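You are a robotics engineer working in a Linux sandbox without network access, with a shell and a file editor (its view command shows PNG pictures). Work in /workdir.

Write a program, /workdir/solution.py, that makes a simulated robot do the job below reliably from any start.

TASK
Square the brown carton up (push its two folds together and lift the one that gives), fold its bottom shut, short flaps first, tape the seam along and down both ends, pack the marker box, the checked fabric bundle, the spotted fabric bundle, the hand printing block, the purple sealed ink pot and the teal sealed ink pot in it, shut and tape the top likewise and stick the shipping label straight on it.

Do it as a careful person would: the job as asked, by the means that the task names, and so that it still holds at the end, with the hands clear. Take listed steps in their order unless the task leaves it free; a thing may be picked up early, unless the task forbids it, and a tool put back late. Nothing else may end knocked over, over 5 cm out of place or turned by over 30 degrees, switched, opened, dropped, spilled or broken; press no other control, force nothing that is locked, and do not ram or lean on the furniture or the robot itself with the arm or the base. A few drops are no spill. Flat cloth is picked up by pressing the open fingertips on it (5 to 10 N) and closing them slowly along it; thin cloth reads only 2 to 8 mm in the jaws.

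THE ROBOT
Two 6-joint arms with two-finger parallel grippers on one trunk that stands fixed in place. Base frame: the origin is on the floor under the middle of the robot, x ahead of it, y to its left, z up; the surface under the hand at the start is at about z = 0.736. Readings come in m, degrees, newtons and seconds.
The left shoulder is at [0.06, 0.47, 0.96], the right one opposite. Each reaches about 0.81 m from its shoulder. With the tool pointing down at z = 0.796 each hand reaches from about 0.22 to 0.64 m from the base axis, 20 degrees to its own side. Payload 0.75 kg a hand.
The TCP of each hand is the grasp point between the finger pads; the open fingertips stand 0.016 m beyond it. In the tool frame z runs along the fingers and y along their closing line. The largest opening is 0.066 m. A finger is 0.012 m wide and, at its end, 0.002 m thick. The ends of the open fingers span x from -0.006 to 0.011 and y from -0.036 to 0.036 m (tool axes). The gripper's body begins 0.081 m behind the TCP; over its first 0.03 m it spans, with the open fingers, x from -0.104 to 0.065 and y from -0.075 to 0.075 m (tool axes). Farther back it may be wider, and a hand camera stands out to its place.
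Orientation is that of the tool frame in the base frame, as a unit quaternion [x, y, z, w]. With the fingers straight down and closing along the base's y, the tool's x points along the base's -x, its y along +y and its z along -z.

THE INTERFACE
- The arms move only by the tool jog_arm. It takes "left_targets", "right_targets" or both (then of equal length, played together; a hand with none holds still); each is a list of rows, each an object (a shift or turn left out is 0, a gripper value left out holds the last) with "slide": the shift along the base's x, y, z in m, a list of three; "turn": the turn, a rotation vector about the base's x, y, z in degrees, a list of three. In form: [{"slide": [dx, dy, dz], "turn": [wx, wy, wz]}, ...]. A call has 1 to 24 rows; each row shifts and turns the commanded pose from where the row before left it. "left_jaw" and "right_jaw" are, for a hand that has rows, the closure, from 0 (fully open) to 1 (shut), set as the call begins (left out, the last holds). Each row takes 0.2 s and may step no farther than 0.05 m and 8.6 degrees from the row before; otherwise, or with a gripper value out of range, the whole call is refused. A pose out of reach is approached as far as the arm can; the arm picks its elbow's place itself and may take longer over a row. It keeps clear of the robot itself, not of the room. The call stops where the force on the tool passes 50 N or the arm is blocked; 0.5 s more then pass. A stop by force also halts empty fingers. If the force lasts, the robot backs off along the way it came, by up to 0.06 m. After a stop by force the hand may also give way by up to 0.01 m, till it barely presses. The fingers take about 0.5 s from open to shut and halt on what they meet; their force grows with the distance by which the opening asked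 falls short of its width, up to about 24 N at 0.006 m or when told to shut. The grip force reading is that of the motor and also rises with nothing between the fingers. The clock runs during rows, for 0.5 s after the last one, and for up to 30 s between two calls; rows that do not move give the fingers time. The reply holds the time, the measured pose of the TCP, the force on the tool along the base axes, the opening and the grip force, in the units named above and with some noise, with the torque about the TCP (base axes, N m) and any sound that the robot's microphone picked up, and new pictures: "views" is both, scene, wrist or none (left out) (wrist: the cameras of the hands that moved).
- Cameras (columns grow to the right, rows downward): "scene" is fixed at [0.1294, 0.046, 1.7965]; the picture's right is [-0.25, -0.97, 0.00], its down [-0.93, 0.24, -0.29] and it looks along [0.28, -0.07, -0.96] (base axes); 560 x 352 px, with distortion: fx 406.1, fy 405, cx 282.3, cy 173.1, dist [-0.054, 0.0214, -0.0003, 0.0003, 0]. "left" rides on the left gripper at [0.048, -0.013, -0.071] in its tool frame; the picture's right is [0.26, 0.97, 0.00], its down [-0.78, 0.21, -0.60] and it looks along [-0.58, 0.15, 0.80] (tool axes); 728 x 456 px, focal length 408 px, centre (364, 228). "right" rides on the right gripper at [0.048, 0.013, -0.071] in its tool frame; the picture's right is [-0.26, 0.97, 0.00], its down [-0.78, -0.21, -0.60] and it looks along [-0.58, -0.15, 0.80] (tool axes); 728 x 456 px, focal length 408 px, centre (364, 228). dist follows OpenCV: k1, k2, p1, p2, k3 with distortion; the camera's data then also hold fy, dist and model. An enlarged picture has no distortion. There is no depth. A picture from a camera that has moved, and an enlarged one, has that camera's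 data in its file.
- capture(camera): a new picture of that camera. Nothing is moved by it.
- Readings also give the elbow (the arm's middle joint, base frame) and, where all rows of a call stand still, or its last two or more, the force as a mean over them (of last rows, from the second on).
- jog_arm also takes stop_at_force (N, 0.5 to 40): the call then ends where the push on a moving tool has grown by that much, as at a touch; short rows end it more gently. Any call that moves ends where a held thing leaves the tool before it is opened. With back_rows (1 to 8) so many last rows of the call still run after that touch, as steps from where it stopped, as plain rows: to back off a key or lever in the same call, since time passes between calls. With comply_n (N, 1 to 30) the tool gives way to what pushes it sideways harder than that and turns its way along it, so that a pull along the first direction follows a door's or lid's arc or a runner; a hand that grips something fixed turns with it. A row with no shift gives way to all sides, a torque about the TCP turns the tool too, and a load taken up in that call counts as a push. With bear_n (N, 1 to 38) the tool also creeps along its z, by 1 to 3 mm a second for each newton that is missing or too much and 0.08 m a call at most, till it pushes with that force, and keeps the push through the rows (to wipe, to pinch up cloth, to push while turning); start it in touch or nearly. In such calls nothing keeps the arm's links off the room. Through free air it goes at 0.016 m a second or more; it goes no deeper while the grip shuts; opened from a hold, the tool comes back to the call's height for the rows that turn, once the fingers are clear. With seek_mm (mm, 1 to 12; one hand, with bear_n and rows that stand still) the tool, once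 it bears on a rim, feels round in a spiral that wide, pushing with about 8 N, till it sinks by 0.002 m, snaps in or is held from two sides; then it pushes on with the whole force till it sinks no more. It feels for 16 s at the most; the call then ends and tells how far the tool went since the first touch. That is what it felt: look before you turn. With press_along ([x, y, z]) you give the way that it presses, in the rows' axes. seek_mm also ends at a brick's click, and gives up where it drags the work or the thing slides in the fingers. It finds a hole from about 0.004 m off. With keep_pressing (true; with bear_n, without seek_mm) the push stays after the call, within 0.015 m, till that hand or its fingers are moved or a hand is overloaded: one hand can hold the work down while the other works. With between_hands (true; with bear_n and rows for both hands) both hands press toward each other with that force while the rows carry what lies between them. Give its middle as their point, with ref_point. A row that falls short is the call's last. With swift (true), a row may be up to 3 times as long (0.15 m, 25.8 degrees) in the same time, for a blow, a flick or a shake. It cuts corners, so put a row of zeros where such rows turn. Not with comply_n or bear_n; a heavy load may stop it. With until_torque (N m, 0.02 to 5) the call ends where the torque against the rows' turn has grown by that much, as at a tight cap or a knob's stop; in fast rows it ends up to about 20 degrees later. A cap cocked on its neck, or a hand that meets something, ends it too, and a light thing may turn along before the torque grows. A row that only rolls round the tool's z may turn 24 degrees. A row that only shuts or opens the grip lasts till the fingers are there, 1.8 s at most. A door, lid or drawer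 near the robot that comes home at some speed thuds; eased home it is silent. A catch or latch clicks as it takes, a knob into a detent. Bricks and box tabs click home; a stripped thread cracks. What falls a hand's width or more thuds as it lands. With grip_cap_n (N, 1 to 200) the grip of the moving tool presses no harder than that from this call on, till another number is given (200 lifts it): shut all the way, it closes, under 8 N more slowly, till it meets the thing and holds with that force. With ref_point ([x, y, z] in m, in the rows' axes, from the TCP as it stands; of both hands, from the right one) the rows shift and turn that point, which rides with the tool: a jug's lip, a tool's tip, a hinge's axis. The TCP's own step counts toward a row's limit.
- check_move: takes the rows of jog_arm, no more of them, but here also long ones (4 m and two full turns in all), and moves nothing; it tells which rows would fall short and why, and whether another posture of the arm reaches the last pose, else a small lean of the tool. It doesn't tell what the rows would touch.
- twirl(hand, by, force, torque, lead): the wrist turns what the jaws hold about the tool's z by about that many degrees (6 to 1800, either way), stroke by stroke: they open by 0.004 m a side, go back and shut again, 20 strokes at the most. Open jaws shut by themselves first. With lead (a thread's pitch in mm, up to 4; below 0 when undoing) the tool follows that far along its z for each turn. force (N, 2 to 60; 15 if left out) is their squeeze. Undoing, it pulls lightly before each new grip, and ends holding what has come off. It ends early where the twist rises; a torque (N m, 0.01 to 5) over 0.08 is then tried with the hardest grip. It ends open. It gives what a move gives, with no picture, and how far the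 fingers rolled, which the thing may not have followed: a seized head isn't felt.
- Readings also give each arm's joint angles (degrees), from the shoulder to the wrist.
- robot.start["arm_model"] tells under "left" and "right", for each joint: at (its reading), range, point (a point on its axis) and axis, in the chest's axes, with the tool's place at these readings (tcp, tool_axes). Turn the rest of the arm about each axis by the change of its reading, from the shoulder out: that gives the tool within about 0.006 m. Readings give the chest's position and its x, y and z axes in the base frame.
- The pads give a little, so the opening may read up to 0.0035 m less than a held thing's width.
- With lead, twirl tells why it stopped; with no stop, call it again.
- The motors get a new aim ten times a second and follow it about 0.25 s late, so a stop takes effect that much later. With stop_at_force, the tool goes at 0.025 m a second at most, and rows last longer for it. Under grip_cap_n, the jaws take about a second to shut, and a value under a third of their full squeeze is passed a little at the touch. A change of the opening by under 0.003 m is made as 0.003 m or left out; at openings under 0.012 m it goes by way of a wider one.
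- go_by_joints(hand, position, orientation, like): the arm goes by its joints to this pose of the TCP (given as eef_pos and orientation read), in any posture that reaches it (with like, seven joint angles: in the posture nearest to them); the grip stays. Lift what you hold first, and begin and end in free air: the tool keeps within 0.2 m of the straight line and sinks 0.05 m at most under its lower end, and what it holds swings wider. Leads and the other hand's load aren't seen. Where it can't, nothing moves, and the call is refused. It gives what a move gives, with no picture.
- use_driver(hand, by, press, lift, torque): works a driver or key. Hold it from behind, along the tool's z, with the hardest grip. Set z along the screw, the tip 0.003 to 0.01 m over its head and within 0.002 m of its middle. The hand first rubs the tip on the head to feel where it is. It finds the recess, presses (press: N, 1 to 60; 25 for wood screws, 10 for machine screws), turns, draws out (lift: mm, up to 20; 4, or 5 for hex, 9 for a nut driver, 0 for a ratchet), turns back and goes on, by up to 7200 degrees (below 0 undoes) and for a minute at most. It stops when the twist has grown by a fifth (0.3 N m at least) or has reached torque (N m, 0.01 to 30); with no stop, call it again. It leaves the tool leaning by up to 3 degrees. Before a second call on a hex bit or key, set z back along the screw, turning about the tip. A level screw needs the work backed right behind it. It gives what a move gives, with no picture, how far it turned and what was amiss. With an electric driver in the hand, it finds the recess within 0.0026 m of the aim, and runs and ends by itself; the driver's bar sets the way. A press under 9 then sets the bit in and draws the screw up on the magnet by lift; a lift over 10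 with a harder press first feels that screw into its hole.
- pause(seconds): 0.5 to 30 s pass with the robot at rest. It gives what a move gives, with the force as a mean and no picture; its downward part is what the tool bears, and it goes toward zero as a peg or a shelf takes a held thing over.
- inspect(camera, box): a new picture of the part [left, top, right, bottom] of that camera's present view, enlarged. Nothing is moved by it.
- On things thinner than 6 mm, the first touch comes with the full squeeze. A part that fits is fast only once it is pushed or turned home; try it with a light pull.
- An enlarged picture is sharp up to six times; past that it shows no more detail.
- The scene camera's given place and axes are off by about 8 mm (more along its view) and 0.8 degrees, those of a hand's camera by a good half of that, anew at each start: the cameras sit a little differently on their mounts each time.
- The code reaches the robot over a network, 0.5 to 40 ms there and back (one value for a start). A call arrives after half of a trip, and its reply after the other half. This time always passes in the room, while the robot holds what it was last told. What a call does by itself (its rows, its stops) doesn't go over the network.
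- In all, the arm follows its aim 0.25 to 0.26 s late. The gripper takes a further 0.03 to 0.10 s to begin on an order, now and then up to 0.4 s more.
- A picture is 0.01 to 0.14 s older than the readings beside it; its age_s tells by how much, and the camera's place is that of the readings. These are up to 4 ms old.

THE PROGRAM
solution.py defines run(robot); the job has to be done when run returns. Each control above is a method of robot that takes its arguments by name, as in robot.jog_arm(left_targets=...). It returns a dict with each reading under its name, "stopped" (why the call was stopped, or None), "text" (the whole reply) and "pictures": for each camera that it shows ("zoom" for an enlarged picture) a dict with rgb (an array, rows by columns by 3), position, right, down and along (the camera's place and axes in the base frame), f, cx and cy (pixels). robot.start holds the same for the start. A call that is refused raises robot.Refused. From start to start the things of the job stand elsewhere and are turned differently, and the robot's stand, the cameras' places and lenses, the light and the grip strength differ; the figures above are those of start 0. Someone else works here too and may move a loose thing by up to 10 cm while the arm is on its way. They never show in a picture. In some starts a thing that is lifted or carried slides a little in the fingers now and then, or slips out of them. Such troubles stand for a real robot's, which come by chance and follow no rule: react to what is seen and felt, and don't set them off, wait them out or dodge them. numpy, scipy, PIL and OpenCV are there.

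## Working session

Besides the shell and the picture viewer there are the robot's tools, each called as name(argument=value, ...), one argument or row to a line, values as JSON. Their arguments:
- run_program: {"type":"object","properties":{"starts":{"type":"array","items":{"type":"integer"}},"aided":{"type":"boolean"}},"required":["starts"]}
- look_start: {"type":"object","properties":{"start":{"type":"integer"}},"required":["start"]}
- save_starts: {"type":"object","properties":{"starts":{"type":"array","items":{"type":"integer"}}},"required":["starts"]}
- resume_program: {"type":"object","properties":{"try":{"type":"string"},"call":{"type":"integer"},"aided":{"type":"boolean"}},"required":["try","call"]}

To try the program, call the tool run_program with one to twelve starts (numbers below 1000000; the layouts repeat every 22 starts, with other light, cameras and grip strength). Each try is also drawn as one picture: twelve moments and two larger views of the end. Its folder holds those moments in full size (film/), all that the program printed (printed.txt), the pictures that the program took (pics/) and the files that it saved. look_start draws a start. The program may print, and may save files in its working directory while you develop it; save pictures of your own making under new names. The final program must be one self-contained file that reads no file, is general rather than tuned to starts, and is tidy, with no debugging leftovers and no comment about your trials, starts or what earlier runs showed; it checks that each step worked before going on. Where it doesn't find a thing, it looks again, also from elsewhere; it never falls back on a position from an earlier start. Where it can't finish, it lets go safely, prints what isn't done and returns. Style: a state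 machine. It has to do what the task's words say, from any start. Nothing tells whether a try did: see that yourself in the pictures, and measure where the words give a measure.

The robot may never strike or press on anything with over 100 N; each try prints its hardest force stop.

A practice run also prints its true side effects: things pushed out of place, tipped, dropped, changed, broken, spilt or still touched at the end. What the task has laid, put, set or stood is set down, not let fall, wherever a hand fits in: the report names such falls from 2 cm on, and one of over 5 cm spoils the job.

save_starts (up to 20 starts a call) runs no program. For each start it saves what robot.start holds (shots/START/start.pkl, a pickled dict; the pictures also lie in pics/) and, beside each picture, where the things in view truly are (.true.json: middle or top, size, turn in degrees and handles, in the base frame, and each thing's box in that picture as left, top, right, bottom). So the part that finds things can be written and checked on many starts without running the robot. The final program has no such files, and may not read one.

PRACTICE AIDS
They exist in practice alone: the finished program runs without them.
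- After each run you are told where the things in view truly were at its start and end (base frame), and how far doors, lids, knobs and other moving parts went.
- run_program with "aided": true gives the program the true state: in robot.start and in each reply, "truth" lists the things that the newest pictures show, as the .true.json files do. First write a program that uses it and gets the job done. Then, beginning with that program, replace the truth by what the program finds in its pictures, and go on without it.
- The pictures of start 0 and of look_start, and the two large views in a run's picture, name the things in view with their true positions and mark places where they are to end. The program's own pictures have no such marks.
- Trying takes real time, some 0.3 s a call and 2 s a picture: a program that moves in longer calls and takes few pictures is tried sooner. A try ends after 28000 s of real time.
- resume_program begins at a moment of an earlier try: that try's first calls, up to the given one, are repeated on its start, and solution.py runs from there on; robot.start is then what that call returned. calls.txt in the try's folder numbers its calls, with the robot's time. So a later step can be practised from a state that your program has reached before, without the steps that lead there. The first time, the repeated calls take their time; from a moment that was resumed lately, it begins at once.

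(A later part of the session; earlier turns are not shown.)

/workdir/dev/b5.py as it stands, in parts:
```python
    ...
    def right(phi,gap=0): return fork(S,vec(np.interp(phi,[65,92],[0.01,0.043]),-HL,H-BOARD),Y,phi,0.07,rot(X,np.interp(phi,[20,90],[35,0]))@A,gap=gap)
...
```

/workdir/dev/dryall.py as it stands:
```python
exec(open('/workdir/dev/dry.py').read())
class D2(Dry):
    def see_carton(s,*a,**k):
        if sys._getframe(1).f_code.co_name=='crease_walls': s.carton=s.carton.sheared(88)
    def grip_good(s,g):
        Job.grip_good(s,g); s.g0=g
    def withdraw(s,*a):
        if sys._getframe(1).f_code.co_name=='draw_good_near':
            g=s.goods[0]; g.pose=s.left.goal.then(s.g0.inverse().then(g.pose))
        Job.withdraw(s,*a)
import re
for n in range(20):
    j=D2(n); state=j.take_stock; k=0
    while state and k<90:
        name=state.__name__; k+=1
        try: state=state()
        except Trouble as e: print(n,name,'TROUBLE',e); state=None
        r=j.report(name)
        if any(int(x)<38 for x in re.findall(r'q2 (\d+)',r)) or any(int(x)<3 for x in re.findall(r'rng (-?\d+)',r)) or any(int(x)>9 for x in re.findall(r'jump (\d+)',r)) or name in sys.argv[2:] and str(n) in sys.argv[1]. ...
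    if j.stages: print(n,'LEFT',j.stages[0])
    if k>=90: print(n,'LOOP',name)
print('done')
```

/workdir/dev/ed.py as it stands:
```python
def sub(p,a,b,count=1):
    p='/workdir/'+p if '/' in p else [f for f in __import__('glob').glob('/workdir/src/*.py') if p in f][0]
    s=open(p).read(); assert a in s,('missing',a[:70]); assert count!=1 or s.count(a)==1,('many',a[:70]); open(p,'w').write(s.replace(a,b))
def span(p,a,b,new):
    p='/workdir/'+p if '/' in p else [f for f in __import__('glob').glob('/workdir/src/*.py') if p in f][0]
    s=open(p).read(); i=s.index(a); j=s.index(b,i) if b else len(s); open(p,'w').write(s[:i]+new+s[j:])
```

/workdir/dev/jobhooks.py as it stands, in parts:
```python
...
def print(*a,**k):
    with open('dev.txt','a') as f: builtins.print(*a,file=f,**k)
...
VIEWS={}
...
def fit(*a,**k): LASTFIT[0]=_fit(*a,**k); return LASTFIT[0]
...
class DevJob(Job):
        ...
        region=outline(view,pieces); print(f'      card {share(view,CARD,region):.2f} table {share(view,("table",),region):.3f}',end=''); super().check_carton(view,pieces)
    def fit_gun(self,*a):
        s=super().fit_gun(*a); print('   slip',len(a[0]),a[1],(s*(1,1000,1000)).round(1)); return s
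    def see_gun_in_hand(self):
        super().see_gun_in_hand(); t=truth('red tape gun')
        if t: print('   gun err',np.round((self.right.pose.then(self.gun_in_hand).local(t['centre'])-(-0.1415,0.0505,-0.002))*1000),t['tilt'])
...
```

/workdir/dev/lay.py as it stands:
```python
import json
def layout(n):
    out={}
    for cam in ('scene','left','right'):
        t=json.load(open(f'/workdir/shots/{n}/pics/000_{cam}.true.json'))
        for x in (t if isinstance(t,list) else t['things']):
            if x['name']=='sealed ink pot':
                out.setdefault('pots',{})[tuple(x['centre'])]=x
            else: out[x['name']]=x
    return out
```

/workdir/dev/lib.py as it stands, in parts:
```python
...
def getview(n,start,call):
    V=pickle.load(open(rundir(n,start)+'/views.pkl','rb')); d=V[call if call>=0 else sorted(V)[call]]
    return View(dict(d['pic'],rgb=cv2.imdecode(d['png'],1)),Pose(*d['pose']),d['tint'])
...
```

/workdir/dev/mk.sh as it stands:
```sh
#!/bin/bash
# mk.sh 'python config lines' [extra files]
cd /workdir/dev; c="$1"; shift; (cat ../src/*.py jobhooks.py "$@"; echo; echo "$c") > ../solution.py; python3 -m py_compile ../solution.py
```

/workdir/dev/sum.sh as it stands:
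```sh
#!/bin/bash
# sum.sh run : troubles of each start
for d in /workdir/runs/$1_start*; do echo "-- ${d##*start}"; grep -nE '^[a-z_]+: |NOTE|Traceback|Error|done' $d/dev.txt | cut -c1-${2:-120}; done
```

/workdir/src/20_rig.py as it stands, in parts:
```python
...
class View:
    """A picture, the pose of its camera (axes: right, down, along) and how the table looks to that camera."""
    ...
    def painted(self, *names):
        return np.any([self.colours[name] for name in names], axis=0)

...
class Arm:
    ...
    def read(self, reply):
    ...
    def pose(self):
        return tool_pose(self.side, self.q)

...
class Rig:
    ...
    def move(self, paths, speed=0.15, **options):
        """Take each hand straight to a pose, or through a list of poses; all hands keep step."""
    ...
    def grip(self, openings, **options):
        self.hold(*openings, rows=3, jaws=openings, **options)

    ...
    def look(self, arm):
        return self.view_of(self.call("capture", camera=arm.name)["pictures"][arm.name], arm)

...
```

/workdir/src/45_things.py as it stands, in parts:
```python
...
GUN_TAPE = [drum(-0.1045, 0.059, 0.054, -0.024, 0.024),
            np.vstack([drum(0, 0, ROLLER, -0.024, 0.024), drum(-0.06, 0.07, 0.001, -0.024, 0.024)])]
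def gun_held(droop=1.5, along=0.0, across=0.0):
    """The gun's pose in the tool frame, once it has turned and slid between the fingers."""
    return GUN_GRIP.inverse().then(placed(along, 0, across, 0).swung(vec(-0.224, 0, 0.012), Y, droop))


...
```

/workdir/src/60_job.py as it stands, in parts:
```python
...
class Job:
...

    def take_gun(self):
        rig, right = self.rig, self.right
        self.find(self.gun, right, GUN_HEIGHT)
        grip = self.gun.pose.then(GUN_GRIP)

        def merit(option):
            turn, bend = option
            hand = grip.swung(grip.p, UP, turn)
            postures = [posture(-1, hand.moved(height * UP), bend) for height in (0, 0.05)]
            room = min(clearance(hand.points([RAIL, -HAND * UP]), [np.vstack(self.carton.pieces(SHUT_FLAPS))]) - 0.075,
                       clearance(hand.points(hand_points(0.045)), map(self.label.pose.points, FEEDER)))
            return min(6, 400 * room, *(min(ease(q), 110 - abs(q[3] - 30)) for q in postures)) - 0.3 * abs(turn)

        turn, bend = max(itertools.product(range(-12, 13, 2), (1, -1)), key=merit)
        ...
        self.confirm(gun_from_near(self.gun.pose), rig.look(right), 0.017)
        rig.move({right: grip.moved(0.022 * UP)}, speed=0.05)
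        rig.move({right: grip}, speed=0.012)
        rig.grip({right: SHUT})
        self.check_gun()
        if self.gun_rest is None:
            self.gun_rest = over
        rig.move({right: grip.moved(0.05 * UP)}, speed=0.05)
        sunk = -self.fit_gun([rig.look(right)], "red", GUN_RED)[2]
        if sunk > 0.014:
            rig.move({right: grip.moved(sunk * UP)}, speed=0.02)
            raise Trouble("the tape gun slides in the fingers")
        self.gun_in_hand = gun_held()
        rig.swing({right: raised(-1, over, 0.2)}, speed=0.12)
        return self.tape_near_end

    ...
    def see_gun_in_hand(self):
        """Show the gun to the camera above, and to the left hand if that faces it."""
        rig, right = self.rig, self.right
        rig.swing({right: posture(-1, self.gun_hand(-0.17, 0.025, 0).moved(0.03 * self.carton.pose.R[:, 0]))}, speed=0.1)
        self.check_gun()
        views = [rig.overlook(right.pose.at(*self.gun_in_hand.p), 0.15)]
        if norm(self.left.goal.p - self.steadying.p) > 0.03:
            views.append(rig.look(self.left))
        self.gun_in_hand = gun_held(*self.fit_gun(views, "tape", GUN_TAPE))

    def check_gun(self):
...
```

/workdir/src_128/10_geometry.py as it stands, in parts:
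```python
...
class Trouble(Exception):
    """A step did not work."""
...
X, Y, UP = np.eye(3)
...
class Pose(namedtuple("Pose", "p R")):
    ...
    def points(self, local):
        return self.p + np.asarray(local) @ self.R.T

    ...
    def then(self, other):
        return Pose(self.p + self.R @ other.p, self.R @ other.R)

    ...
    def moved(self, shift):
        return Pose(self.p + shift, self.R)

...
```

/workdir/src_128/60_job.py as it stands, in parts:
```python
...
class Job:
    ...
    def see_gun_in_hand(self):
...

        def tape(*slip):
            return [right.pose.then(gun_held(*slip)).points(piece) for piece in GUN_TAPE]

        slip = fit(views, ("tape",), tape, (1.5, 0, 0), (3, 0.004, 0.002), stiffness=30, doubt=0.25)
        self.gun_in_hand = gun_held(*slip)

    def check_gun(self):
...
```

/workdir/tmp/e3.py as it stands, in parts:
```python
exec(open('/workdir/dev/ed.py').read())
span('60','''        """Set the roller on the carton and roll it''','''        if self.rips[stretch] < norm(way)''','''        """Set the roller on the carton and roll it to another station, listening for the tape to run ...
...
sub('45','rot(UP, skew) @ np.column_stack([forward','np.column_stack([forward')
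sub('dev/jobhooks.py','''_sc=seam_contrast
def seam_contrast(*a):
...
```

View /workdir/tmp/m.png

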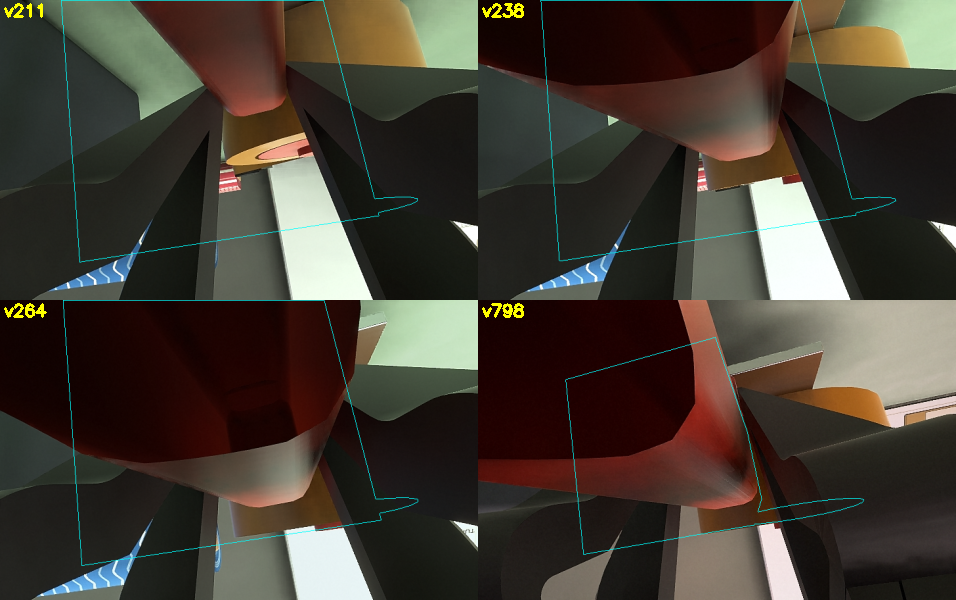

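```bash
cd /workdir; python3 - <<'E'
exec(open('/workdir/dev/cv.py').read())
for run,st,n in ((132,15,211),(132,15,238),(132,15,264),(131,18,798)): print(n,getview(run,st,n).painted('red').mean())
E
cat > tmp/e.py <<'E'
exec(open('/workdir/dev/ed.py').read())
span('60','        sunk = -self.fit_gun','            raise Trouble("the tape gun slides','''        if rig.look(right).painted("red").mean() < 0.2:  # Held deep enough, the handle fills much of the picture.
            rig.move({right: grip.moved(0.03 * UP)}, speed=0.015)
''')
span('60','    def fit_gun','    def see_gun_in_hand','')
sub('60','''        self.gun_in_hand = gun_held(*self.fit_gun(views, "tape", GUN_TAPE))
''','''
        def tape(*slip):
            return [right.pose.then(gun_held(*slip)).points(piece) for piece in GUN_TAPE]

        self.gun_in_hand = gun_held(*fit(views, ("tape",), tape, (1.5, 0, 0), (3, 0.004, 0.002), stiffness=30, doubt=0.25))
''')
span('dev/jobhooks.py','    def fit_gun','    def see_gun_in_hand','''    def take_gun(self):
        try: return super().take_gun()
        finally:
            d=VIEWS[max(VIEWS)]
            if d['cam']=='right': print('   red',round(View(dict(d['pic'],rgb=cv2.imdecode(d['png'],1)),None,d['tint']).painted('red').mean(),2))
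''')
E
python3 tmp/e.py; dev/mk.sh "SNAPS=('fold_back','tape_far_end','let_go'); STOP=None"; python3 dev/dryall.py 2>&1 | tail -15 | cut -c1-200
```

```text
211 0.05167064295353769
238 0.1950067476383266
264 0.36996336996337
798 0.2998240794293426
Traceback (most recent call last):
  File "/workdir/dev/dryall.py", line 16, in <module>
    try: state=state()
               ~~~~~^^
  File "<string>", line 1818, in take_gun
AttributeError: 'NoneType' object has no attribute 'painted'
```

```bash
cd /workdir; sed -i 's/painted("red").mean() < 0.2:/painted("red").mean() < 0.15:/' src/60_job.py; grep -n "look" dev/dry.py dev/dryall.py | cut -c1-220
```

```text
dev/dry.py:15:    def look(s,a): pass
dev/dry.py:16:    def overlook(s,*a): pass
```

```bash
cd /workdir; sed -i 's/    def look(s,a): pass/    def look(s,a): return type("V",(),{"painted":lambda *a:np.ones(1)})()/' dev/dry.py; dev/mk.sh "SNAPS=('fold_back','tape_far_end','let_go'); STOP=None"; timeout 550 python3 dev/dryall.py 2>&1 | tail -15 | cut -c1-200
```

```text
13 stand_up       t=360 | R q2 18 q4 12 rng 7 jump 8
13 stow_good      t=481 | L q2 36 q4 83 rng 12 jump 4
done
```

run_program(
  starts=[20,21,22,23,24,25,29,32,33,35,37,40],
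  aided=true,
)

```text
start 20: the program ran to its end; ended at 1196 s after 801 calls; force stops 0; side effects: none; picture: runs/133_start20/film.png
truly, at the start (base frame, m): brown carton middle [0.464, 0.014, 0.743], turned -95.0 degrees; marker box middle [0.657, 0.224, 0.751], turned -99.0 degrees; brown carton inside top [0.42, 0.017, 0.83], turned -95.0 degrees; checked fabric bundle middle [0.408, 0.309, 0.757], turned -90.0 degrees; spotted fabric bundle middle [0.552, 0.298, 0.757], turned -90.0 degrees; hand printing block middle [0.554, 0.197, 0.763], turned -87.0 degrees; sealed ink pot middle [0.375, 0.211, 0.762], turned -75.0 degrees; sealed ink pot middle [0.465, 0.204, 0.762], turned -75.0 degrees; shipping label middle [0.416, -0.524, 0.817], turned -95.0 degrees; brown carton back bottom flap middle [0.357, -0.148, 0.753], turned to 0.0 degrees (shut 90.0, open 0.0); brown carton front bottom flap middle [0.371, 0.021, 0.743], turned to 0.0 degrees (shut 90.0, open 0.0); brown carton left bottom flap middle [0.378, 0.056, 0.75], turned to 0.0 degrees (shut 90.0, open 0.0); brown carton back wall middle [0.451, -0.156, 0.753], turned to 178.0 degrees (shut 90.0, open 0.0); brown carton left wall middle [0.467, 0.049, 0.75], turned to 2.0 degrees (shut 90.0, open 0.0); brown carton back top flap middle [0.544, -0.163, 0.753], turned to 0.0 degrees (shut 90.0, open 0.0); brown carton front top flap middle [0.558, 0.006, 0.743], turned to 0.0 degrees (shut 90.0, open 0.0)
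truly, at the end (base frame, m): brown carton middle [0.454, 0.049, 0.794], turned -40.0 degrees; shipping label middle [0.384, -0.063, 0.846], turned -129.0 degrees; label feeder middle [0.442, -0.526, 0.779], turned -95.0 degrees; red tape gun middle [0.467, -0.375, 0.77], turned -2.0 degrees
truly, parts that move: brown carton back bottom flap turns from 90 (shut) to 0 (open) degrees: 0 at the start, -7.8 to 90.3 on the way, 90 at the end; brown carton front bottom flap turns from 90 (shut) to 0 (open) degrees: 0 at the start, -2.2 to 90.3 on the way, 90 at the end; brown carton left bottom flap turns from 90 (shut) to 0 (open) degrees: 0 at the start, 0 to 95.1 on the way, 89.7 at the end; brown carton back wall turns from 90 (shut) to 0 (open) degrees: 178 at the start, 45 to 178 on the way, 91.5 at the end; brown carton left wall turns from 90 (shut) to 0 (open) degrees: 2 at the start, 2 to 135 on the way, 88.5 at the end; brown carton back top flap turns from 90 (shut) to 0 (open) degrees: 0 at the start, -0.8 to 90.3 on the way, 90.2 at the end; brown carton front top flap turns from 90 (shut) to 0 (open) degrees: 0 at the start, -8.3 to 90.3 on the way, 90.1 at the end; brown carton right wall turns from 90 (shut) to 0 (open) degrees: 2 at the start, 2 to 135 on the way, 88.5 at the end

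start 21: the program ran to its end; ended at 1160 s after 794 calls; force stops 0; side effects: none; picture: runs/133_start21/film.png
truly, at the start (base frame, m): brown carton middle [0.445, 0.079, 0.737], turned -88.0 degrees; marker box middle [0.613, 0.309, 0.745], turned -92.0 degrees; brown carton inside top [0.4, 0.078, 0.824], turned -88.0 degrees; checked fabric bundle middle [0.356, 0.367, 0.751], turned -83.0 degrees; spotted fabric bundle middle [0.501, 0.371, 0.751], turned -83.0 degrees; hand printing block middle [0.514, 0.271, 0.757], turned -80.0 degrees; sealed ink pot middle [0.334, 0.266, 0.756], turned -68.0 degrees; sealed ink pot middle [0.424, 0.269, 0.756], turned -68.0 degrees; shipping label middle [0.455, -0.461, 0.81], turned -88.0 degrees; brown carton back bottom flap middle [0.356, -0.093, 0.747], turned to 0.0 degrees (shut 90.0, open 0.0); brown carton front bottom flap middle [0.351, 0.077, 0.737], turned to 0.0 degrees (shut 90.0, open 0.0); brown carton left wall middle [0.444, 0.114, 0.744], turned to 2.0 degrees (shut 90.0, open 0.0); brown carton left bottom flap middle [0.354, 0.112, 0.744], turned to 0.0 degrees (shut 90.0, open 0.0); brown carton back wall middle [0.449, -0.091, 0.747], turned to 178.0 degrees (shut 90.0, open 0.0); brown carton left top flap middle [0.533, 0.117, 0.744], turned to 0.0 degrees (shut 90.0, open 0.0); brown carton front top flap middle [0.538, 0.082, 0.737], turned to 0.0 degrees (shut 90.0, open 0.0)
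truly, at the end (base frame, m): brown carton middle [0.465, 0.039, 0.788], turned -37.0 degrees; shipping label middle [0.392, -0.07, 0.84], turned -127.0 degrees; label feeder middle [0.481, -0.46, 0.773], turned -88.0 degrees
truly, parts that move: brown carton back bottom flap turns from 90 (shut) to 0 (open) degrees: 0 at the start, -9.8 to 90.3 on the way, 90 at the end; brown carton front bottom flap turns from 90 (shut) to 0 (open) degrees: 0 at the start, -2.2 to 90.3 on the way, 90 at the end; brown carton left wall turns from 90 (shut) to 0 (open) degrees: 2 at the start, 2 to 135 on the way, 89.4 at the end; brown carton left bottom flap turns from 90 (shut) to 0 (open) degrees: 0 at the start, 0 to 95.5 on the way, 89.7 at the end; brown carton back wall turns from 90 (shut) to 0 (open) degrees: 178 at the start, 45 to 178 on the way, 90.6 at the end; brown carton left top flap turns from 90 (shut) to 0 (open) degrees: 0 at the start, -0.9 to 95.4 on the way, 90 at the end; brown carton front top flap turns from 90 (shut) to 0 (open) degrees: 0 at the start, -17.7 to 90.3 on the way, 90.2 at the end; brown carton back top flap turns from 90 (shut) to 0 (open) degrees: 0 at the start, -0.9 to 90.3 on the way, 90.3 at the end

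start 22: the program ran to its end; ended at 1162 s after 787 calls; force stops 0; side effects: none; picture: runs/133_start22/film.png
truly, at the start (base frame, m): brown carton middle [0.433, 0.046, 0.738], turned -90.0 degrees; marker box middle [0.609, 0.271, 0.746], turned -94.0 degrees; brown carton inside top [0.388, 0.047, 0.824], turned -90.0 degrees; checked fabric bundle middle [0.354, 0.337, 0.752], turned -85.0 degrees; spotted fabric bundle middle [0.499, 0.336, 0.752], turned -85.0 degrees; hand printing block middle [0.509, 0.236, 0.757], turned -82.0 degrees; sealed ink pot middle [0.329, 0.237, 0.756], turned -70.0 degrees; sealed ink pot middle [0.419, 0.237, 0.756], turned -70.0 degrees; shipping label middle [0.425, -0.494, 0.811], turned -90.0 degrees; brown carton back bottom flap middle [0.338, -0.123, 0.747], turned to 0.0 degrees (shut 90.0, open 0.0); brown carton back wall middle [0.432, -0.123, 0.747], turned to 178.0 degrees (shut 90.0, open 0.0); brown carton front bottom flap middle [0.339, 0.047, 0.738], turned to 0.0 degrees (shut 90.0, open 0.0); brown carton left bottom flap middle [0.343, 0.082, 0.744], turned to 0.0 degrees (shut 90.0, open 0.0); brown carton left wall middle [0.433, 0.082, 0.744], turned to 2.0 degrees (shut 90.0, open 0.0); brown carton back top flap middle [0.526, -0.124, 0.747], turned to 0.0 degrees (shut 90.0, open 0.0); brown carton front top flap middle [0.527, 0.046, 0.738], turned to 0.0 degrees (shut 90.0, open 0.0)
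truly, at the end (base frame, m): brown carton middle [0.467, 0.032, 0.788], turned -39.0 degrees; shipping label middle [0.397, -0.083, 0.841], turned -131.0 degrees; label feeder middle [0.451, -0.494, 0.773], turned -90.0 degrees
truly, parts that move: brown carton back bottom flap turns from 90 (shut) to 0 (open) degrees: 0 at the start, -10.3 to 90.3 on the way, 90 at the end; brown carton back wall turns from 90 (shut) to 0 (open) degrees: 178 at the start, 45 to 178 on the way, 90.6 at the end; brown carton front bottom flap turns from 90 (shut) to 0 (open) degrees: 0 at the start, -1 to 90.3 on the way, 90 at the end; brown carton left bottom flap turns from 90 (shut) to 0 (open) degrees: 0 at the start, 0 to 93.4 on the way, 89.7 at the end; brown carton left wall turns from 90 (shut) to 0 (open) degrees: 2 at the start, 2 to 135 on the way, 89.4 at the end; brown carton back top flap turns from 90 (shut) to 0 (open) degrees: 0 at the start, -1 to 90.3 on the way, 90.2 at the end; brown carton front top flap turns from 90 (shut) to 0 (open) degrees: 0 at the start, -15.4 to 90.3 on the way, 90.1 at the end; brown carton right wall turns from 90 (shut) to 0 (open) degrees: 2 at the start, 2 to 135 on the way, 89.4 at the end

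start 23: the program ran to its end; ended at 1173 s after 795 calls; force stops 0; side effects: none; picture: runs/133_start23/film.png
truly, at the start (base frame, m): brown carton middle [0.454, 0.067, 0.736], turned -85.0 degrees; marker box middle [0.611, 0.305, 0.744], turned -89.0 degrees; brown carton inside top [0.41, 0.064, 0.822], turned -85.0 degrees; checked fabric bundle middle [0.352, 0.35, 0.75], turned -80.0 degrees; spotted fabric bundle middle [0.496, 0.361, 0.75], turned -80.0 degrees; hand printing block middle [0.514, 0.262, 0.755], turned -77.0 degrees; sealed ink pot middle [0.335, 0.248, 0.754], turned -65.0 degrees; sealed ink pot middle [0.425, 0.255, 0.754], turned -65.0 degrees; shipping label middle [0.492, -0.472, 0.809], turned -85.0 degrees; brown carton back bottom flap middle [0.374, -0.11, 0.745], turned to 0.0 degrees (shut 90.0, open 0.0); brown carton back wall middle [0.468, -0.102, 0.745], turned to 178.0 degrees (shut 90.0, open 0.0); brown carton front bottom flap middle [0.361, 0.06, 0.736], turned to 0.0 degrees (shut 90.0, open 0.0); brown carton left bottom flap middle [0.362, 0.095, 0.743], turned to 0.0 degrees (shut 90.0, open 0.0); brown carton left wall middle [0.452, 0.102, 0.743], turned to 2.0 degrees (shut 90.0, open 0.0); brown carton back top flap middle [0.561, -0.095, 0.745], turned to 0.0 degrees (shut 90.0, open 0.0); brown carton front top flap middle [0.548, 0.075, 0.736], turned to 0.0 degrees (shut 90.0, open 0.0)
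truly, at the end (base frame, m): brown carton middle [0.462, 0.041, 0.786], turned -39.0 degrees; shipping label middle [0.389, -0.068, 0.839], turned -129.0 degrees; label feeder middle [0.518, -0.47, 0.771], turned -85.0 degrees
truly, parts that move: brown carton back bottom flap turns from 90 (shut) to 0 (open) degrees: 0 at the start, -10.1 to 90.3 on the way, 90 at the end; brown carton back wall turns from 90 (shut) to 0 (open) degrees: 178 at the start, 45 to 178 on the way, 91 at the end; brown carton front bottom flap turns from 90 (shut) to 0 (open) degrees: 0 at the start, -1.9 to 90.3 on the way, 90 at the end; brown carton left bottom flap turns from 90 (shut) to 0 (open) degrees: 0 at the start, 0 to 95.6 on the way, 89.7 at the end; brown carton left wall turns from 90 (shut) to 0 (open) degrees: 2 at the start, 2 to 135 on the way, 89 at the end; brown carton back top flap turns from 90 (shut) to 0 (open) degrees: 0 at the start, -1.3 to 90.3 on the way, 90.2 at the end; brown carton front top flap turns from 90 (shut) to 0 (open) degrees: 0 at the start, -16.2 to 90.3 on the way, 90.2 at the end; brown carton left top flap turns from 90 (shut) to 0 (open) degrees: 0 at the start, -1.3 to 93.6 on the way, 89.9 at the end

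start 24: the program ran to its end; ended at 1258 s after 847 calls; force stops 0; side effects: none; picture: runs/133_start24/film.png
truly, at the start (base frame, m): brown carton middle [0.464, 0.062, 0.736], turned -87.0 degrees; marker box middle [0.626, 0.296, 0.744], turned -91.0 degrees; brown carton inside top [0.419, 0.06, 0.823], turned -87.0 degrees; checked fabric bundle middle [0.368, 0.347, 0.75], turned -82.0 degrees; spotted fabric bundle middle [0.513, 0.355, 0.75], turned -82.0 degrees; hand printing block middle [0.528, 0.256, 0.756], turned -79.0 degrees; sealed ink pot middle [0.348, 0.246, 0.755], turned -67.0 degrees; sealed ink pot middle [0.438, 0.251, 0.755], turned -67.0 degrees; shipping label middle [0.489, -0.477, 0.809], turned -87.0 degrees; brown carton back bottom flap middle [0.379, -0.113, 0.746], turned to 0.0 degrees (shut 90.0, open 0.0); brown carton back wall middle [0.473, -0.108, 0.746], turned to 178.0 degrees (shut 90.0, open 0.0); brown carton front bottom flap middle [0.37, 0.057, 0.736], turned to 0.0 degrees (shut 90.0, open 0.0); brown carton left bottom flap middle [0.372, 0.092, 0.743], turned to 0.0 degrees (shut 90.0, open 0.0); brown carton left wall middle [0.462, 0.097, 0.743], turned to 2.0 degrees (shut 90.0, open 0.0); brown carton back top flap middle [0.567, -0.102, 0.746], turned to 0.0 degrees (shut 90.0, open 0.0); brown carton front top flap middle [0.557, 0.067, 0.736], turned to 0.0 degrees (shut 90.0, open 0.0)
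truly, at the end (base frame, m): brown carton middle [0.446, 0.053, 0.787], turned -41.0 degrees; shipping label middle [0.375, -0.058, 0.839], turned -129.0 degrees; label feeder middle [0.515, -0.476, 0.772], turned -87.0 degrees
truly, parts that move: brown carton back bottom flap turns from 90 (shut) to 0 (open) degrees: 0 at the start, -9.7 to 90.3 on the way, 90 at the end; brown carton back wall turns from 90 (shut) to 0 (open) degrees: 178 at the start, 45 to 178 on the way, 90.4 at the end; brown carton front bottom flap turns from 90 (shut) to 0 (open) degrees: 0 at the start, -1.4 to 90.3 on the way, 90 at the end; brown carton left bottom flap turns from 90 (shut) to 0 (open) degrees: 0 at the start, 0 to 94.1 on the way, 89.7 at the end; brown carton left wall turns from 90 (shut) to 0 (open) degrees: 2 at the start, 2 to 135 on the way, 89.6 at the end; brown carton back top flap turns from 90 (shut) to 0 (open) degrees: 0 at the start, -0.7 to 90.3 on the way, 90.2 at the end; brown carton front top flap turns from 90 (shut) to 0 (open) degrees: 0 at the start, -12.3 to 90.3 on the way, 90.1 at the end; brown carton right bottom flap turns from 90 (shut) to 0 (open) degrees: -0 at the start, -0.9 to 94.1 on the way, 89.7 at the end

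start 25: the program ran to its end; ended at 1286 s after 868 calls; force stops 0; side effects: none; picture: runs/133_start25/film.png
truly, at the start (base frame, m): brown carton middle [0.456, 0.062, 0.742], turned -102.0 degrees; marker box middle [0.657, 0.293, 0.751], turned -104.0 degrees; brown carton inside top [0.412, 0.071, 0.829], turned -102.0 degrees; checked fabric bundle middle [0.325, 0.412, 0.757], turned -70.0 degrees; spotted fabric bundle middle [0.51, 0.44, 0.757], turned -100.0 degrees; hand printing block middle [0.496, 0.31, 0.762], turned -96.0 degrees; sealed ink pot middle [0.334, 0.31, 0.761], turned -51.0 degrees; sealed ink pot middle [0.427, 0.311, 0.761], turned -79.0 degrees; shipping label middle [0.463, -0.485, 0.816], turned -81.0 degrees; brown carton back bottom flap middle [0.33, -0.085, 0.752], turned to 0.0 degrees (shut 90.0, open 0.0); brown carton back wall middle [0.421, -0.104, 0.752], turned to 178.0 degrees (shut 90.0, open 0.0); brown carton front bottom flap middle [0.364, 0.081, 0.742], turned to 0.0 degrees (shut 90.0, open 0.0); brown carton left bottom flap middle [0.375, 0.115, 0.749], turned to 0.0 degrees (shut 90.0, open 0.0); brown carton back top flap middle [0.513, -0.123, 0.752], turned to 0.0 degrees (shut 90.0, open 0.0); brown carton left wall middle [0.463, 0.097, 0.749], turned to 2.0 degrees (shut 90.0, open 0.0); brown carton front top flap middle [0.548, 0.043, 0.742], turned to 0.0 degrees (shut 90.0, open 0.0)
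truly, at the end (base frame, m): brown carton middle [0.454, 0.038, 0.793], turned -38.0 degrees; shipping label middle [0.391, -0.081, 0.846], turned -129.0 degrees; label feeder middle [0.488, -0.481, 0.778], turned -81.0 degrees
truly, parts that move: brown carton back bottom flap turns from 90 (shut) to 0 (open) degrees: 0 at the start, -8.4 to 90.3 on the way, 90 at the end; brown carton back wall turns from 90 (shut) to 0 (open) degrees: 178 at the start, 45 to 178 on the way, 91 at the end; brown carton front bottom flap turns from 90 (shut) to 0 (open) degrees: 0 at the start, -2.1 to 90.3 on the way, 90 at the end; brown carton left bottom flap turns from 90 (shut) to 0 (open) degrees: 0 at the start, 0 to 92.5 on the way, 89.7 at the end; brown carton back top flap turns from 90 (shut) to 0 (open) degrees: 0 at the start, -1 to 90.3 on the way, 90.2 at the end; brown carton left wall turns from 90 (shut) to 0 (open) degrees: 2 at the start, 2 to 135 on the way, 89 at the end; brown carton front top flap turns from 90 (shut) to 0 (open) degrees: 0 at the start, -13.1 to 90.3 on the way, 90.1 at the end; brown carton right top flap turns from 90 (shut) to 0 (open) degrees: -0 at the start, -0 to 90 on the way, 89.9 at the end

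start 29: the program ran to its end; ended at 1135 s after 780 calls; force stops 0; side effects: none; picture: runs/133_start29/film.png
truly, at the start (base frame, m): brown carton middle [0.445, 0.024, 0.74], turned -93.0 degrees; marker box middle [0.631, 0.24, 0.748], turned -97.0 degrees; brown carton inside top [0.4, 0.026, 0.826], turned -93.0 degrees; checked fabric bundle middle [0.379, 0.318, 0.754], turned -88.0 degrees; spotted fabric bundle middle [0.524, 0.31, 0.754], turned -88.0 degrees; hand printing block middle [0.529, 0.21, 0.759], turned -85.0 degrees; sealed ink pot middle [0.349, 0.219, 0.758], turned -73.0 degrees; sealed ink pot middle [0.439, 0.215, 0.758], turned -73.0 degrees; shipping label middle [0.413, -0.515, 0.813], turned -93.0 degrees; brown carton back bottom flap middle [0.342, -0.141, 0.75], turned to 0.0 degrees (shut 90.0, open 0.0); brown carton front bottom flap middle [0.351, 0.029, 0.74], turned to 0.0 degrees (shut 90.0, open 0.0); brown carton left bottom flap middle [0.357, 0.064, 0.747], turned to 0.0 degrees (shut 90.0, open 0.0); brown carton back wall middle [0.436, -0.146, 0.75], turned to 178.0 degrees (shut 90.0, open 0.0); brown carton left wall middle [0.446, 0.059, 0.747], turned to 2.0 degrees (shut 90.0, open 0.0); brown carton back top flap middle [0.53, -0.15, 0.75], turned to 0.0 degrees (shut 90.0, open 0.0); brown carton front top flap middle [0.538, 0.019, 0.74], turned to 0.0 degrees (shut 90.0, open 0.0)
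truly, at the end (base frame, m): brown carton middle [0.462, 0.036, 0.79], turned -37.0 degrees; shipping label middle [0.393, -0.076, 0.844], turned -126.0 degrees; label feeder middle [0.439, -0.516, 0.775], turned -93.0 degrees; red tape gun middle [0.454, -0.363, 0.767], turned 1.0 degrees
truly, parts that move: brown carton back bottom flap turns from 90 (shut) to 0 (open) degrees: 0 at the start, -12.2 to 90.3 on the way, 90 at the end; brown carton front bottom flap turns from 90 (shut) to 0 (open) degrees: 0 at the start, -0.8 to 90.3 on the way, 90 at the end; brown carton left bottom flap turns from 90 (shut) to 0 (open) degrees: 0 at the start, -0.1 to 94.6 on the way, 89.7 at the end; brown carton back wall turns from 90 (shut) to 0 (open) degrees: 178 at the start, 45 to 178 on the way, 90.7 at the end; brown carton left wall turns from 90 (shut) to 0 (open) degrees: 2 at the start, 2 to 135 on the way, 89.3 at the end; brown carton back top flap turns from 90 (shut) to 0 (open) degrees: 0 at the start, -0.7 to 90.3 on the way, 90.2 at the end; brown carton front top flap turns from 90 (shut) to 0 (open) degrees: 0 at the start, -11 to 90.3 on the way, 90.2 at the end; brown carton right wall turns from 90 (shut) to 0 (open) degrees: 2 at the start, 2 to 135 on the way, 89.3 at the end

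start 32: the program ran to its end; ended at 396 s after 279 calls; force stops 0; side effects: kit carton back bottom is still touched; kit gun is still touched; picture: runs/133_start32/film.png
truly, at the start (base frame, m): brown carton middle [0.443, 0.031, 0.739], turned -107.0 degrees; marker box middle [0.637, 0.218, 0.747], turned -102.0 degrees; brown carton inside top [0.4, 0.044, 0.826], turned -107.0 degrees; checked fabric bundle middle [0.402, 0.354, 0.753], turned -82.0 degrees; spotted fabric bundle middle [0.523, 0.313, 0.753], turned -118.0 degrees; hand printing block middle [0.521, 0.216, 0.759], turned -76.0 degrees; sealed ink pot middle [0.352, 0.238, 0.758], turned -95.0 degrees; sealed ink pot middle [0.438, 0.216, 0.758], turned -79.0 degrees; shipping label middle [0.402, -0.558, 0.812], turned -87.0 degrees; brown carton back bottom flap middle [0.304, -0.105, 0.749], turned to 0.0 degrees (shut 90.0, open 0.0); brown carton left bottom flap middle [0.367, 0.09, 0.746], turned to 0.0 degrees (shut 90.0, open 0.0); brown carton back wall middle [0.394, -0.132, 0.749], turned to 178.0 degrees (shut 90.0, open 0.0); brown carton front bottom flap middle [0.353, 0.058, 0.739], turned to 0.0 degrees (shut 90.0, open 0.0); brown carton left wall middle [0.453, 0.064, 0.746], turned to 2.0 degrees (shut 90.0, open 0.0); brown carton back top flap middle [0.484, -0.159, 0.749], turned to 0.0 degrees (shut 90.0, open 0.0); brown carton left top flap middle [0.539, 0.039, 0.746], turned to 0.0 degrees (shut 90.0, open 0.0)
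truly, at the end (base frame, m): brown carton middle [0.36, -0.115, 0.874], turned -37.0 degrees; marker box middle [0.637, 0.218, 0.747], turned -102.0 degrees; brown carton inside top [0.412, -0.046, 0.918], turned -37.0 degrees; checked fabric bundle middle [0.402, 0.354, 0.753], turned -82.0 degrees; spotted fabric bundle middle [0.523, 0.313, 0.753], turned -118.0 degrees; sealed ink pot middle [0.352, 0.238, 0.758], turned -95.0 degrees; sealed ink pot middle [0.438, 0.216, 0.758], turned -79.0 degrees; shipping label middle [0.402, -0.558, 0.812], turned -87.0 degrees; brown carton back bottom flap middle [0.44, -0.012, 0.924], turned to 90.3 degrees (shut 90.0, open 0.0); red tape gun middle [0.25, 0.082, 0.999], turned -58.0 degrees; brown carton back wall middle [0.466, 0.022, 0.874], turned to 90.6 degrees (shut 90.0, open 0.0); brown carton left bottom flap middle [0.35, 0.001, 0.92], turned to 90.0 degrees (shut 90.0, open 0.0); brown carton front bottom flap middle [0.386, -0.081, 0.924], turned to 90.2 degrees (shut 90.0, open 0.0); brown carton left wall middle [0.316, 0.027, 0.874], turned to 89.4 degrees (shut 90.0, open 0.0); brown carton right bottom flap middle [0.476, -0.094, 0.92], turned to 90.0 degrees (shut 90.0, open 0.0); brown carton right wall middle [0.51, -0.12, 0.874], turned to 89.4 degrees (shut 90.0, open 0.0)
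truly, parts that move: brown carton back bottom flap turns from 90 (shut) to 0 (open) degrees: 0 at the start, -10 to 90.3 on the way, 90.3 at the end; brown carton left bottom flap turns from 90 (shut) to 0 (open) degrees: 0 at the start, 0 to 92.3 on the way, 90 at the end; brown carton back wall turns from 90 (shut) to 0 (open) degrees: 178 at the start, 45 to 178 on the way, 90.6 at the end; brown carton front bottom flap turns from 90 (shut) to 0 (open) degrees: 0 at the start, -2 to 90.3 on the way, 90.2 at the end; brown carton left wall turns from 90 (shut) to 0 (open) degrees: 2 at the start, 2 to 135 on the way, 89.4 at the end; brown carton back top flap turns from 90 (shut) to 0 (open) degrees: 0 at the start, -0.7 to 0.9 on the way, 0.9 at the end; brown carton left top flap turns from 90 (shut) to 0 (open) degrees: 0 at the start, -1.3 to 0.2 on the way, -1.2 at the end; brown carton front top flap turns from 90 (shut) to 0 (open) degrees: 0 at the start, 0 to 1.4 on the way, 1.1 at the end

start 33: the program ran to its end; ended at 1570 s after 1105 calls; force stops 0; side effects: none; picture: runs/133_start33/film.png
truly, at the start (base frame, m): brown carton middle [0.414, 0.019, 0.733], turned -104.0 degrees; marker box middle [0.624, 0.175, 0.742], turned -88.0 degrees; checked fabric bundle middle [0.386, 0.355, 0.748], turned -107.0 degrees; spotted fabric bundle middle [0.548, 0.316, 0.748], turned -99.0 degrees; hand printing block middle [0.506, 0.201, 0.753], turned -91.0 degrees; sealed ink pot middle [0.353, 0.21, 0.752], turned -74.0 degrees; sealed ink pot middle [0.435, 0.206, 0.752], turned -84.0 degrees; shipping label middle [0.339, -0.547, 0.807], turned -104.0 degrees; brown carton back bottom flap middle [0.282, -0.123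, 0.743], turned to 0.0 degrees (shut 90.0, open 0.0); brown carton back wall middle [0.373, -0.146, 0.743], turned to 178.0 degrees (shut 90.0, open 0.0); brown carton front bottom flap middle [0.323, 0.041, 0.733], turned to 0.0 degrees (shut 90.0, open 0.0); brown carton left bottom flap middle [0.336, 0.075, 0.74], turned to 0.0 degrees (shut 90.0, open 0.0); brown carton left wall middle [0.423, 0.053, 0.74], turned to 2.0 degrees (shut 90.0, open 0.0); brown carton back top flap middle [0.464, -0.169, 0.743], turned to 0.0 degrees (shut 90.0, open 0.0); brown carton left top flap middle [0.51, 0.031, 0.74], turned to 0.0 degrees (shut 90.0, open 0.0); brown carton front top flap middle [0.505, -0.004, 0.733], turned to 0.0 degrees (shut 90.0, open 0.0)
truly, at the end (base frame, m): brown carton middle [0.46, 0.03, 0.784], turned -38.0 degrees; shipping label middle [0.339, -0.547, 0.807], turned -104.0 degrees; label feeder middle [0.364, -0.553, 0.769], turned -104.0 degrees
truly, parts that move: brown carton back bottom flap turns from 90 (shut) to 0 (open) degrees: 0 at the start, -12.5 to 90.3 on the way, 90 at the end; brown carton back wall turns from 90 (shut) to 0 (open) degrees: 178 at the start, 45 to 178 on the way, 91.6 at the end; brown carton front bottom flap turns from 90 (shut) to 0 (open) degrees: 0 at the start, -2.3 to 90.3 on the way, 90 at the end; brown carton left bottom flap turns from 90 (shut) to 0 (open) degrees: 0 at the start, 0 to 93.6 on the way, 89.7 at the end; brown carton left wall turns from 90 (shut) to 0 (open) degrees: 2 at the start, 2 to 135 on the way, 88.4 at the end; brown carton back top flap turns from 90 (shut) to 0 (open) degrees: 0 at the start, -1 to 90.3 on the way, 89.9 at the end; brown carton left top flap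 turns from 90 (shut) to 0 (open) degrees: 0 at the start, -1.3 to 91.9 on the way, 89.9 at the end; brown carton front top flap turns from 90 (shut) to 0 (open) degrees: 0 at the start, -16.7 to 90.3 on the way, 90.2 at the end

start 35: the program ran to its end; ended at 1197 s after 814 calls; force stops 0; side effects: none; picture: runs/133_start35/film.png
truly, at the start (base frame, m): brown carton middle [0.461, 0.088, 0.744], turned -82.0 degrees; marker box middle [0.685, 0.385, 0.752], turned -125.0 degrees; brown carton inside top [0.417, 0.082, 0.831], turned -82.0 degrees; checked fabric bundle middle [0.4, 0.452, 0.758], turned -44.0 degrees; spotted fabric bundle middle [0.533, 0.433, 0.758], turned -87.0 degrees; hand printing block middle [0.588, 0.298, 0.764], turned -86.0 degrees; sealed ink pot middle [0.398, 0.33, 0.763], turned -79.0 degrees; sealed ink pot middle [0.473, 0.328, 0.763], turned -64.0 degrees; shipping label middle [0.616, -0.44, 0.817], turned -111.0 degrees; brown carton front bottom flap middle [0.369, 0.074, 0.744], turned to 0.0 degrees (shut 90.0, open 0.0); brown carton back bottom flap middle [0.393, -0.094, 0.754], turned to 0.0 degrees (shut 90.0, open 0.0); brown carton left bottom flap middle [0.367, 0.11, 0.751], turned to 0.0 degrees (shut 90.0, open 0.0); brown carton back wall middle [0.486, -0.08, 0.754], turned to 178.0 degrees (shut 90.0, open 0.0); brown carton left wall middle [0.456, 0.123, 0.751], turned to 2.0 degrees (shut 90.0, open 0.0); brown carton front top flap middle [0.554, 0.102, 0.744], turned to 0.0 degrees (shut 90.0, open 0.0); brown carton back top flap middle [0.579, -0.066, 0.754], turned to 0.0 degrees (shut 90.0, open 0.0)
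truly, at the end (base frame, m): brown carton middle [0.489, 0.025, 0.795], turned -43.0 degrees; shipping label middle [0.398, -0.07, 0.847], turned -131.0 degrees
truly, parts that move: brown carton front bottom flap turns from 90 (shut) to 0 (open) degrees: 0 at the start, -2.4 to 90.3 on the way, 90 at the end; brown carton back bottom flap turns from 90 (shut) to 0 (open) degrees: 0 at the start, -9.1 to 90.3 on the way, 90 at the end; brown carton left bottom flap turns from 90 (shut) to 0 (open) degrees: 0 at the start, 0 to 92.5 on the way, 89.7 at the end; brown carton back wall turns from 90 (shut) to 0 (open) degrees: 178 at the start, 45 to 178 on the way, 91 at the end; brown carton left wall turns from 90 (shut) to 0 (open) degrees: 2 at the start, 2 to 135 on the way, 89 at the end; brown carton front top flap turns from 90 (shut) to 0 (open) degrees: 0 at the start, -15.4 to 90.3 on the way, 90.1 at the end; brown carton back top flap turns from 90 (shut) to 0 (open) degrees: 0 at the start, -0.7 to 90.3 on the way, 90.1 at the end; brown carton left top flap turns from 90 (shut) to 0 (open) degrees: 0 at the start, -0.7 to 92.3 on the way, 89.9 at the end

start 37: the program ran to its end; ended at 1308 s after 897 calls; force stops 0; side effects: none; picture: runs/133_start37/film.png
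truly, at the start (base frame, m): brown carton middle [0.468, 0.003, 0.737], turned -96.0 degrees; marker box middle [0.664, 0.209, 0.745], turned -100.0 degrees; brown carton inside top [0.423, 0.007, 0.823], turned -96.0 degrees; checked fabric bundle middle [0.417, 0.299, 0.751], turned -91.0 degrees; spotted fabric bundle middle [0.561, 0.285, 0.751], turned -91.0 degrees; hand printing block middle [0.561, 0.184, 0.756], turned -88.0 degrees; sealed ink pot middle [0.382, 0.202, 0.755], turned -76.0 degrees; sealed ink pot middle [0.472, 0.193, 0.755], turned -76.0 degrees; shipping label middle [0.41, -0.534, 0.81], turned -96.0 degrees; brown carton left bottom flap middle [0.382, 0.046, 0.744], turned to 0.0 degrees (shut 90.0, open 0.0); brown carton left wall middle [0.471, 0.038, 0.744], turned to 2.0 degrees (shut 90.0, open 0.0); brown carton back bottom flap middle [0.358, -0.157, 0.747], turned to 0.0 degrees (shut 90.0, open 0.0); brown carton front bottom flap middle [0.374, 0.012, 0.737], turned to 0.0 degrees (shut 90.0, open 0.0); brown carton left top flap middle [0.561, 0.029, 0.744], turned to 0.0 degrees (shut 90.0, open 0.0); brown carton back wall middle [0.451, -0.166, 0.747], turned to 178.0 degrees (shut 90.0, open 0.0); brown carton front top flap middle [0.561, -0.007, 0.737], turned to 0.0 degrees (shut 90.0, open 0.0)
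truly, at the end (base frame, m): brown carton middle [0.466, 0.037, 0.787], turned -38.0 degrees; shipping label middle [0.41, -0.534, 0.81], turned -96.0 degrees; label feeder middle [0.436, -0.537, 0.772], turned -96.0 degrees; red tape gun middle [0.463, -0.385, 0.764], turned -2.0 degrees
truly, parts that move: brown carton left bottom flap turns from 90 (shut) to 0 (open) degrees: 0 at the start, 0 to 93 on the way, 89.7 at the end; brown carton left wall turns from 90 (shut) to 0 (open) degrees: 2 at the start, 2 to 135 on the way, 89.6 at the end; brown carton back bottom flap turns from 90 (shut) to 0 (open) degrees: 0 at the start, -13.1 to 90.3 on the way, 90 at the end; brown carton front bottom flap turns from 90 (shut) to 0 (open) degrees: 0 at the start, -0.5 to 90.3 on the way, 90 at the end; brown carton left top flap turns from 90 (shut) to 0 (open) degrees: 0 at the start, -1.2 to 92.3 on the way, 90 at the end; brown carton back wall turns from 90 (shut) to 0 (open) degrees: 178 at the start, 45 to 178 on the way, 90.4 at the end; brown carton front top flap turns from 90 (shut) to 0 (open) degrees: 0 at the start, -9.9 to 90.3 on the way, 90.3 at the end; brown carton back top flap turns from 90 (shut) to 0 (open) degrees: 0 at the start, -0.5 to 90.3 on the way, 90.2 at the end

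start 40: the program ran to its end; ended at 1198 s after 819 calls; force stops 0; side effects: none; picture: runs/133_start40/film.png
truly, at the start (base frame, m): brown carton middle [0.445, 0.008, 0.736], turned -95.0 degrees; marker box middle [0.64, 0.216, 0.744], turned -99.0 degrees; brown carton inside top [0.401, 0.012, 0.822], turned -95.0 degrees; checked fabric bundle middle [0.392, 0.304, 0.75], turned -90.0 degrees; spotted fabric bundle middle [0.536, 0.291, 0.75], turned -90.0 degrees; hand printing block middle [0.537, 0.191, 0.755], turned -87.0 degrees; sealed ink pot middle [0.358, 0.207, 0.754], turned -75.0 degrees; sealed ink pot middle [0.448, 0.199, 0.754], turned -75.0 degrees; shipping label middle [0.39, -0.529, 0.809], turned -95.0 degrees; brown carton left bottom flap middle [0.359, 0.052, 0.742], turned to 0.0 degrees (shut 90.0, open 0.0); brown carton left wall middle [0.448, 0.043, 0.742], turned to 2.0 degrees (shut 90.0, open 0.0); brown carton back bottom flap middle [0.336, -0.152, 0.745], turned to 0.0 degrees (shut 90.0, open 0.0); brown carton front bottom flap middle [0.352, 0.017, 0.736], turned to 0.0 degrees (shut 90.0, open 0.0); brown carton left top flap middle [0.538, 0.035, 0.742], turned to 0.0 degrees (shut 90.0, open 0.0); brown carton back wall middle [0.429, -0.161, 0.745], turned to 178.0 degrees (shut 90.0, open 0.0); brown carton front top flap middle [0.539, 0.0, 0.736], turned to 0.0 degrees (shut 90.0, open 0.0)
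truly, at the end (base frame, m): brown carton middle [0.46, 0.044, 0.786], turned -39.0 degrees; shipping label middle [0.391, -0.069, 0.839], turned -129.0 degrees; label feeder middle [0.416, -0.531, 0.771], turned -95.0 degrees; red tape gun middle [0.445, -0.377, 0.763], turned 3.0 degrees
truly, parts that move: brown carton left bottom flap turns from 90 (shut) to 0 (open) degrees: 0 at the start, 0 to 93.4 on the way, 89.7 at the end; brown carton left wall turns from 90 (shut) to 0 (open) degrees: 2 at the start, 2 to 135 on the way, 89.1 at the end; brown carton back bottom flap turns from 90 (shut) to 0 (open) degrees: 0 at the start, -8.3 to 90.3 on the way, 90 at the end; brown carton front bottom flap turns from 90 (shut) to 0 (open) degrees: 0 at the start, -1.8 to 90.3 on the way, 90 at the end; brown carton left top flap turns from 90 (shut) to 0 (open) degrees: 0 at the start, -1.2 to 91.7 on the way, 89.9 at the end; brown carton back wall turns from 90 (shut) to 0 (open) degrees: 178 at the start, 45 to 178 on the way, 90.9 at the end; brown carton front top flap turns from 90 (shut) to 0 (open) degrees: 0 at the start, -8 to 90.3 on the way, 90.1 at the end; brown carton back top flap turns from 90 (shut) to 0 (open) degrees: 0 at the start, -1.4 to 90.3 on the way, 90.2 at the end
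```

```bash
cd /workdir; cp -r src src_133; dev/sum.sh 133 170
```

```text
-- 20
164:   800 done [-24.   3.  -1.] 1 0 [-1.  0.] op 0.0099 e [ 0. -1.  1.]
166:All done.
-- 21
159:   793 done [-5.  2. -3.] 0 0 [-3. -3.] op 0.01 e [0. 0. 1.]
161:All done.
-- 22
159:   786 done [-1. -0. -1.] -2 0 [-2. -1.] op 0.0101 e [-1. -0.  1.]
161:All done.
-- 23
159:   794 done [-13.   1.   0.] 0 0 [-1.  0.] op 0.0099 e [-2. -1. -1.]
161:All done.
-- 24
28:fold_back: the carton has strayed from its place
174:   846 done [-30.  -3.  -2.] 1 0 [-2. -1.] op 0.01 e [ 1. -1.  1.]
176:All done.
-- 25
73:take_good: stopped in row 4 (left hand): the held thing left the tool; the commanded pose is now the measured one
105:take_good: the hand printing block is not in the hand
181:   867 done [-9.  0. -1.] 0 0 [-2. -1.] op 0.0099 e [1. 1. 1.]
183:All done.
-- 29
159:   779 done [-1.  2.  0.] 0 0 [-1.  1.] op 0.01 e [-1. -0.  1.]
161:All done.
-- 32
41:tape_far_end: the tape did not run onto the far end
44:review_flaps: the right hand cannot reach [0.2  0.13 1.11]
46:review_flaps: the right hand cannot reach [0.2  0.13 1.11]
48:review_flaps: the right hand cannot reach [0.2  0.13 1.11]
50:review_flaps: the right hand cannot reach [0.2  0.13 1.11]
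52:give_up: the right hand cannot reach [0.2  0.13 1.11]
54:give_up: the right hand cannot reach [0.2  0.13 1.11]
56:give_up: the right hand cannot reach [0.2  0.13 1.11]
58:Not done: fold and tape its bottom; turn it over; pack the marker box; pack the checked fabric bundle; pack the spotted fabric bundle; pack the hand printing block; pa
-- 33
83:take_good: the spotted fabric bundle has been moved
156:check_tape: the tape does not go down both ends
163:check_tape: the tape does not go down both ends
183:tape_far_end: the tape did not run onto the far end
202:tape_far_end: the tape did not run onto the far end
221:tape_far_end: the tape did not run onto the far end
225:Not done: fold and tape its top; stick the label on
-- 35
99:take_good: the purple ink pot has been moved
167:   813 done [-6. -5. -2.] 1 0 [-2. -1.] op 0.0099 e [-1. -1.  1.]
169:All done.
-- 37
9:square_up: the folds do not give
40:take_gun: stopped in row 5 (right hand): the held thing left the tool; the commanded pose is now the measured one
174:take_label: the label does not hang from the fingers
180:lay_label: the label does not hang from the fingers
187:take_label: the label does not hang from the fingers
193:lay_label: the label does not hang from the fingers
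200:take_label: the label does not hang from the fingers
203:Not done: stick the label on
-- 40
44:287 NOTE heard: thud
45:put_gun_back: stopped in row 13 (right hand): the held thing left the tool; the commanded pose is now the measured one
168:   818 done [-7. -1. -0.] -1 0 [-1. -0.] op 0.0101 e [ 1. -1.  1.]
170:All done.
```

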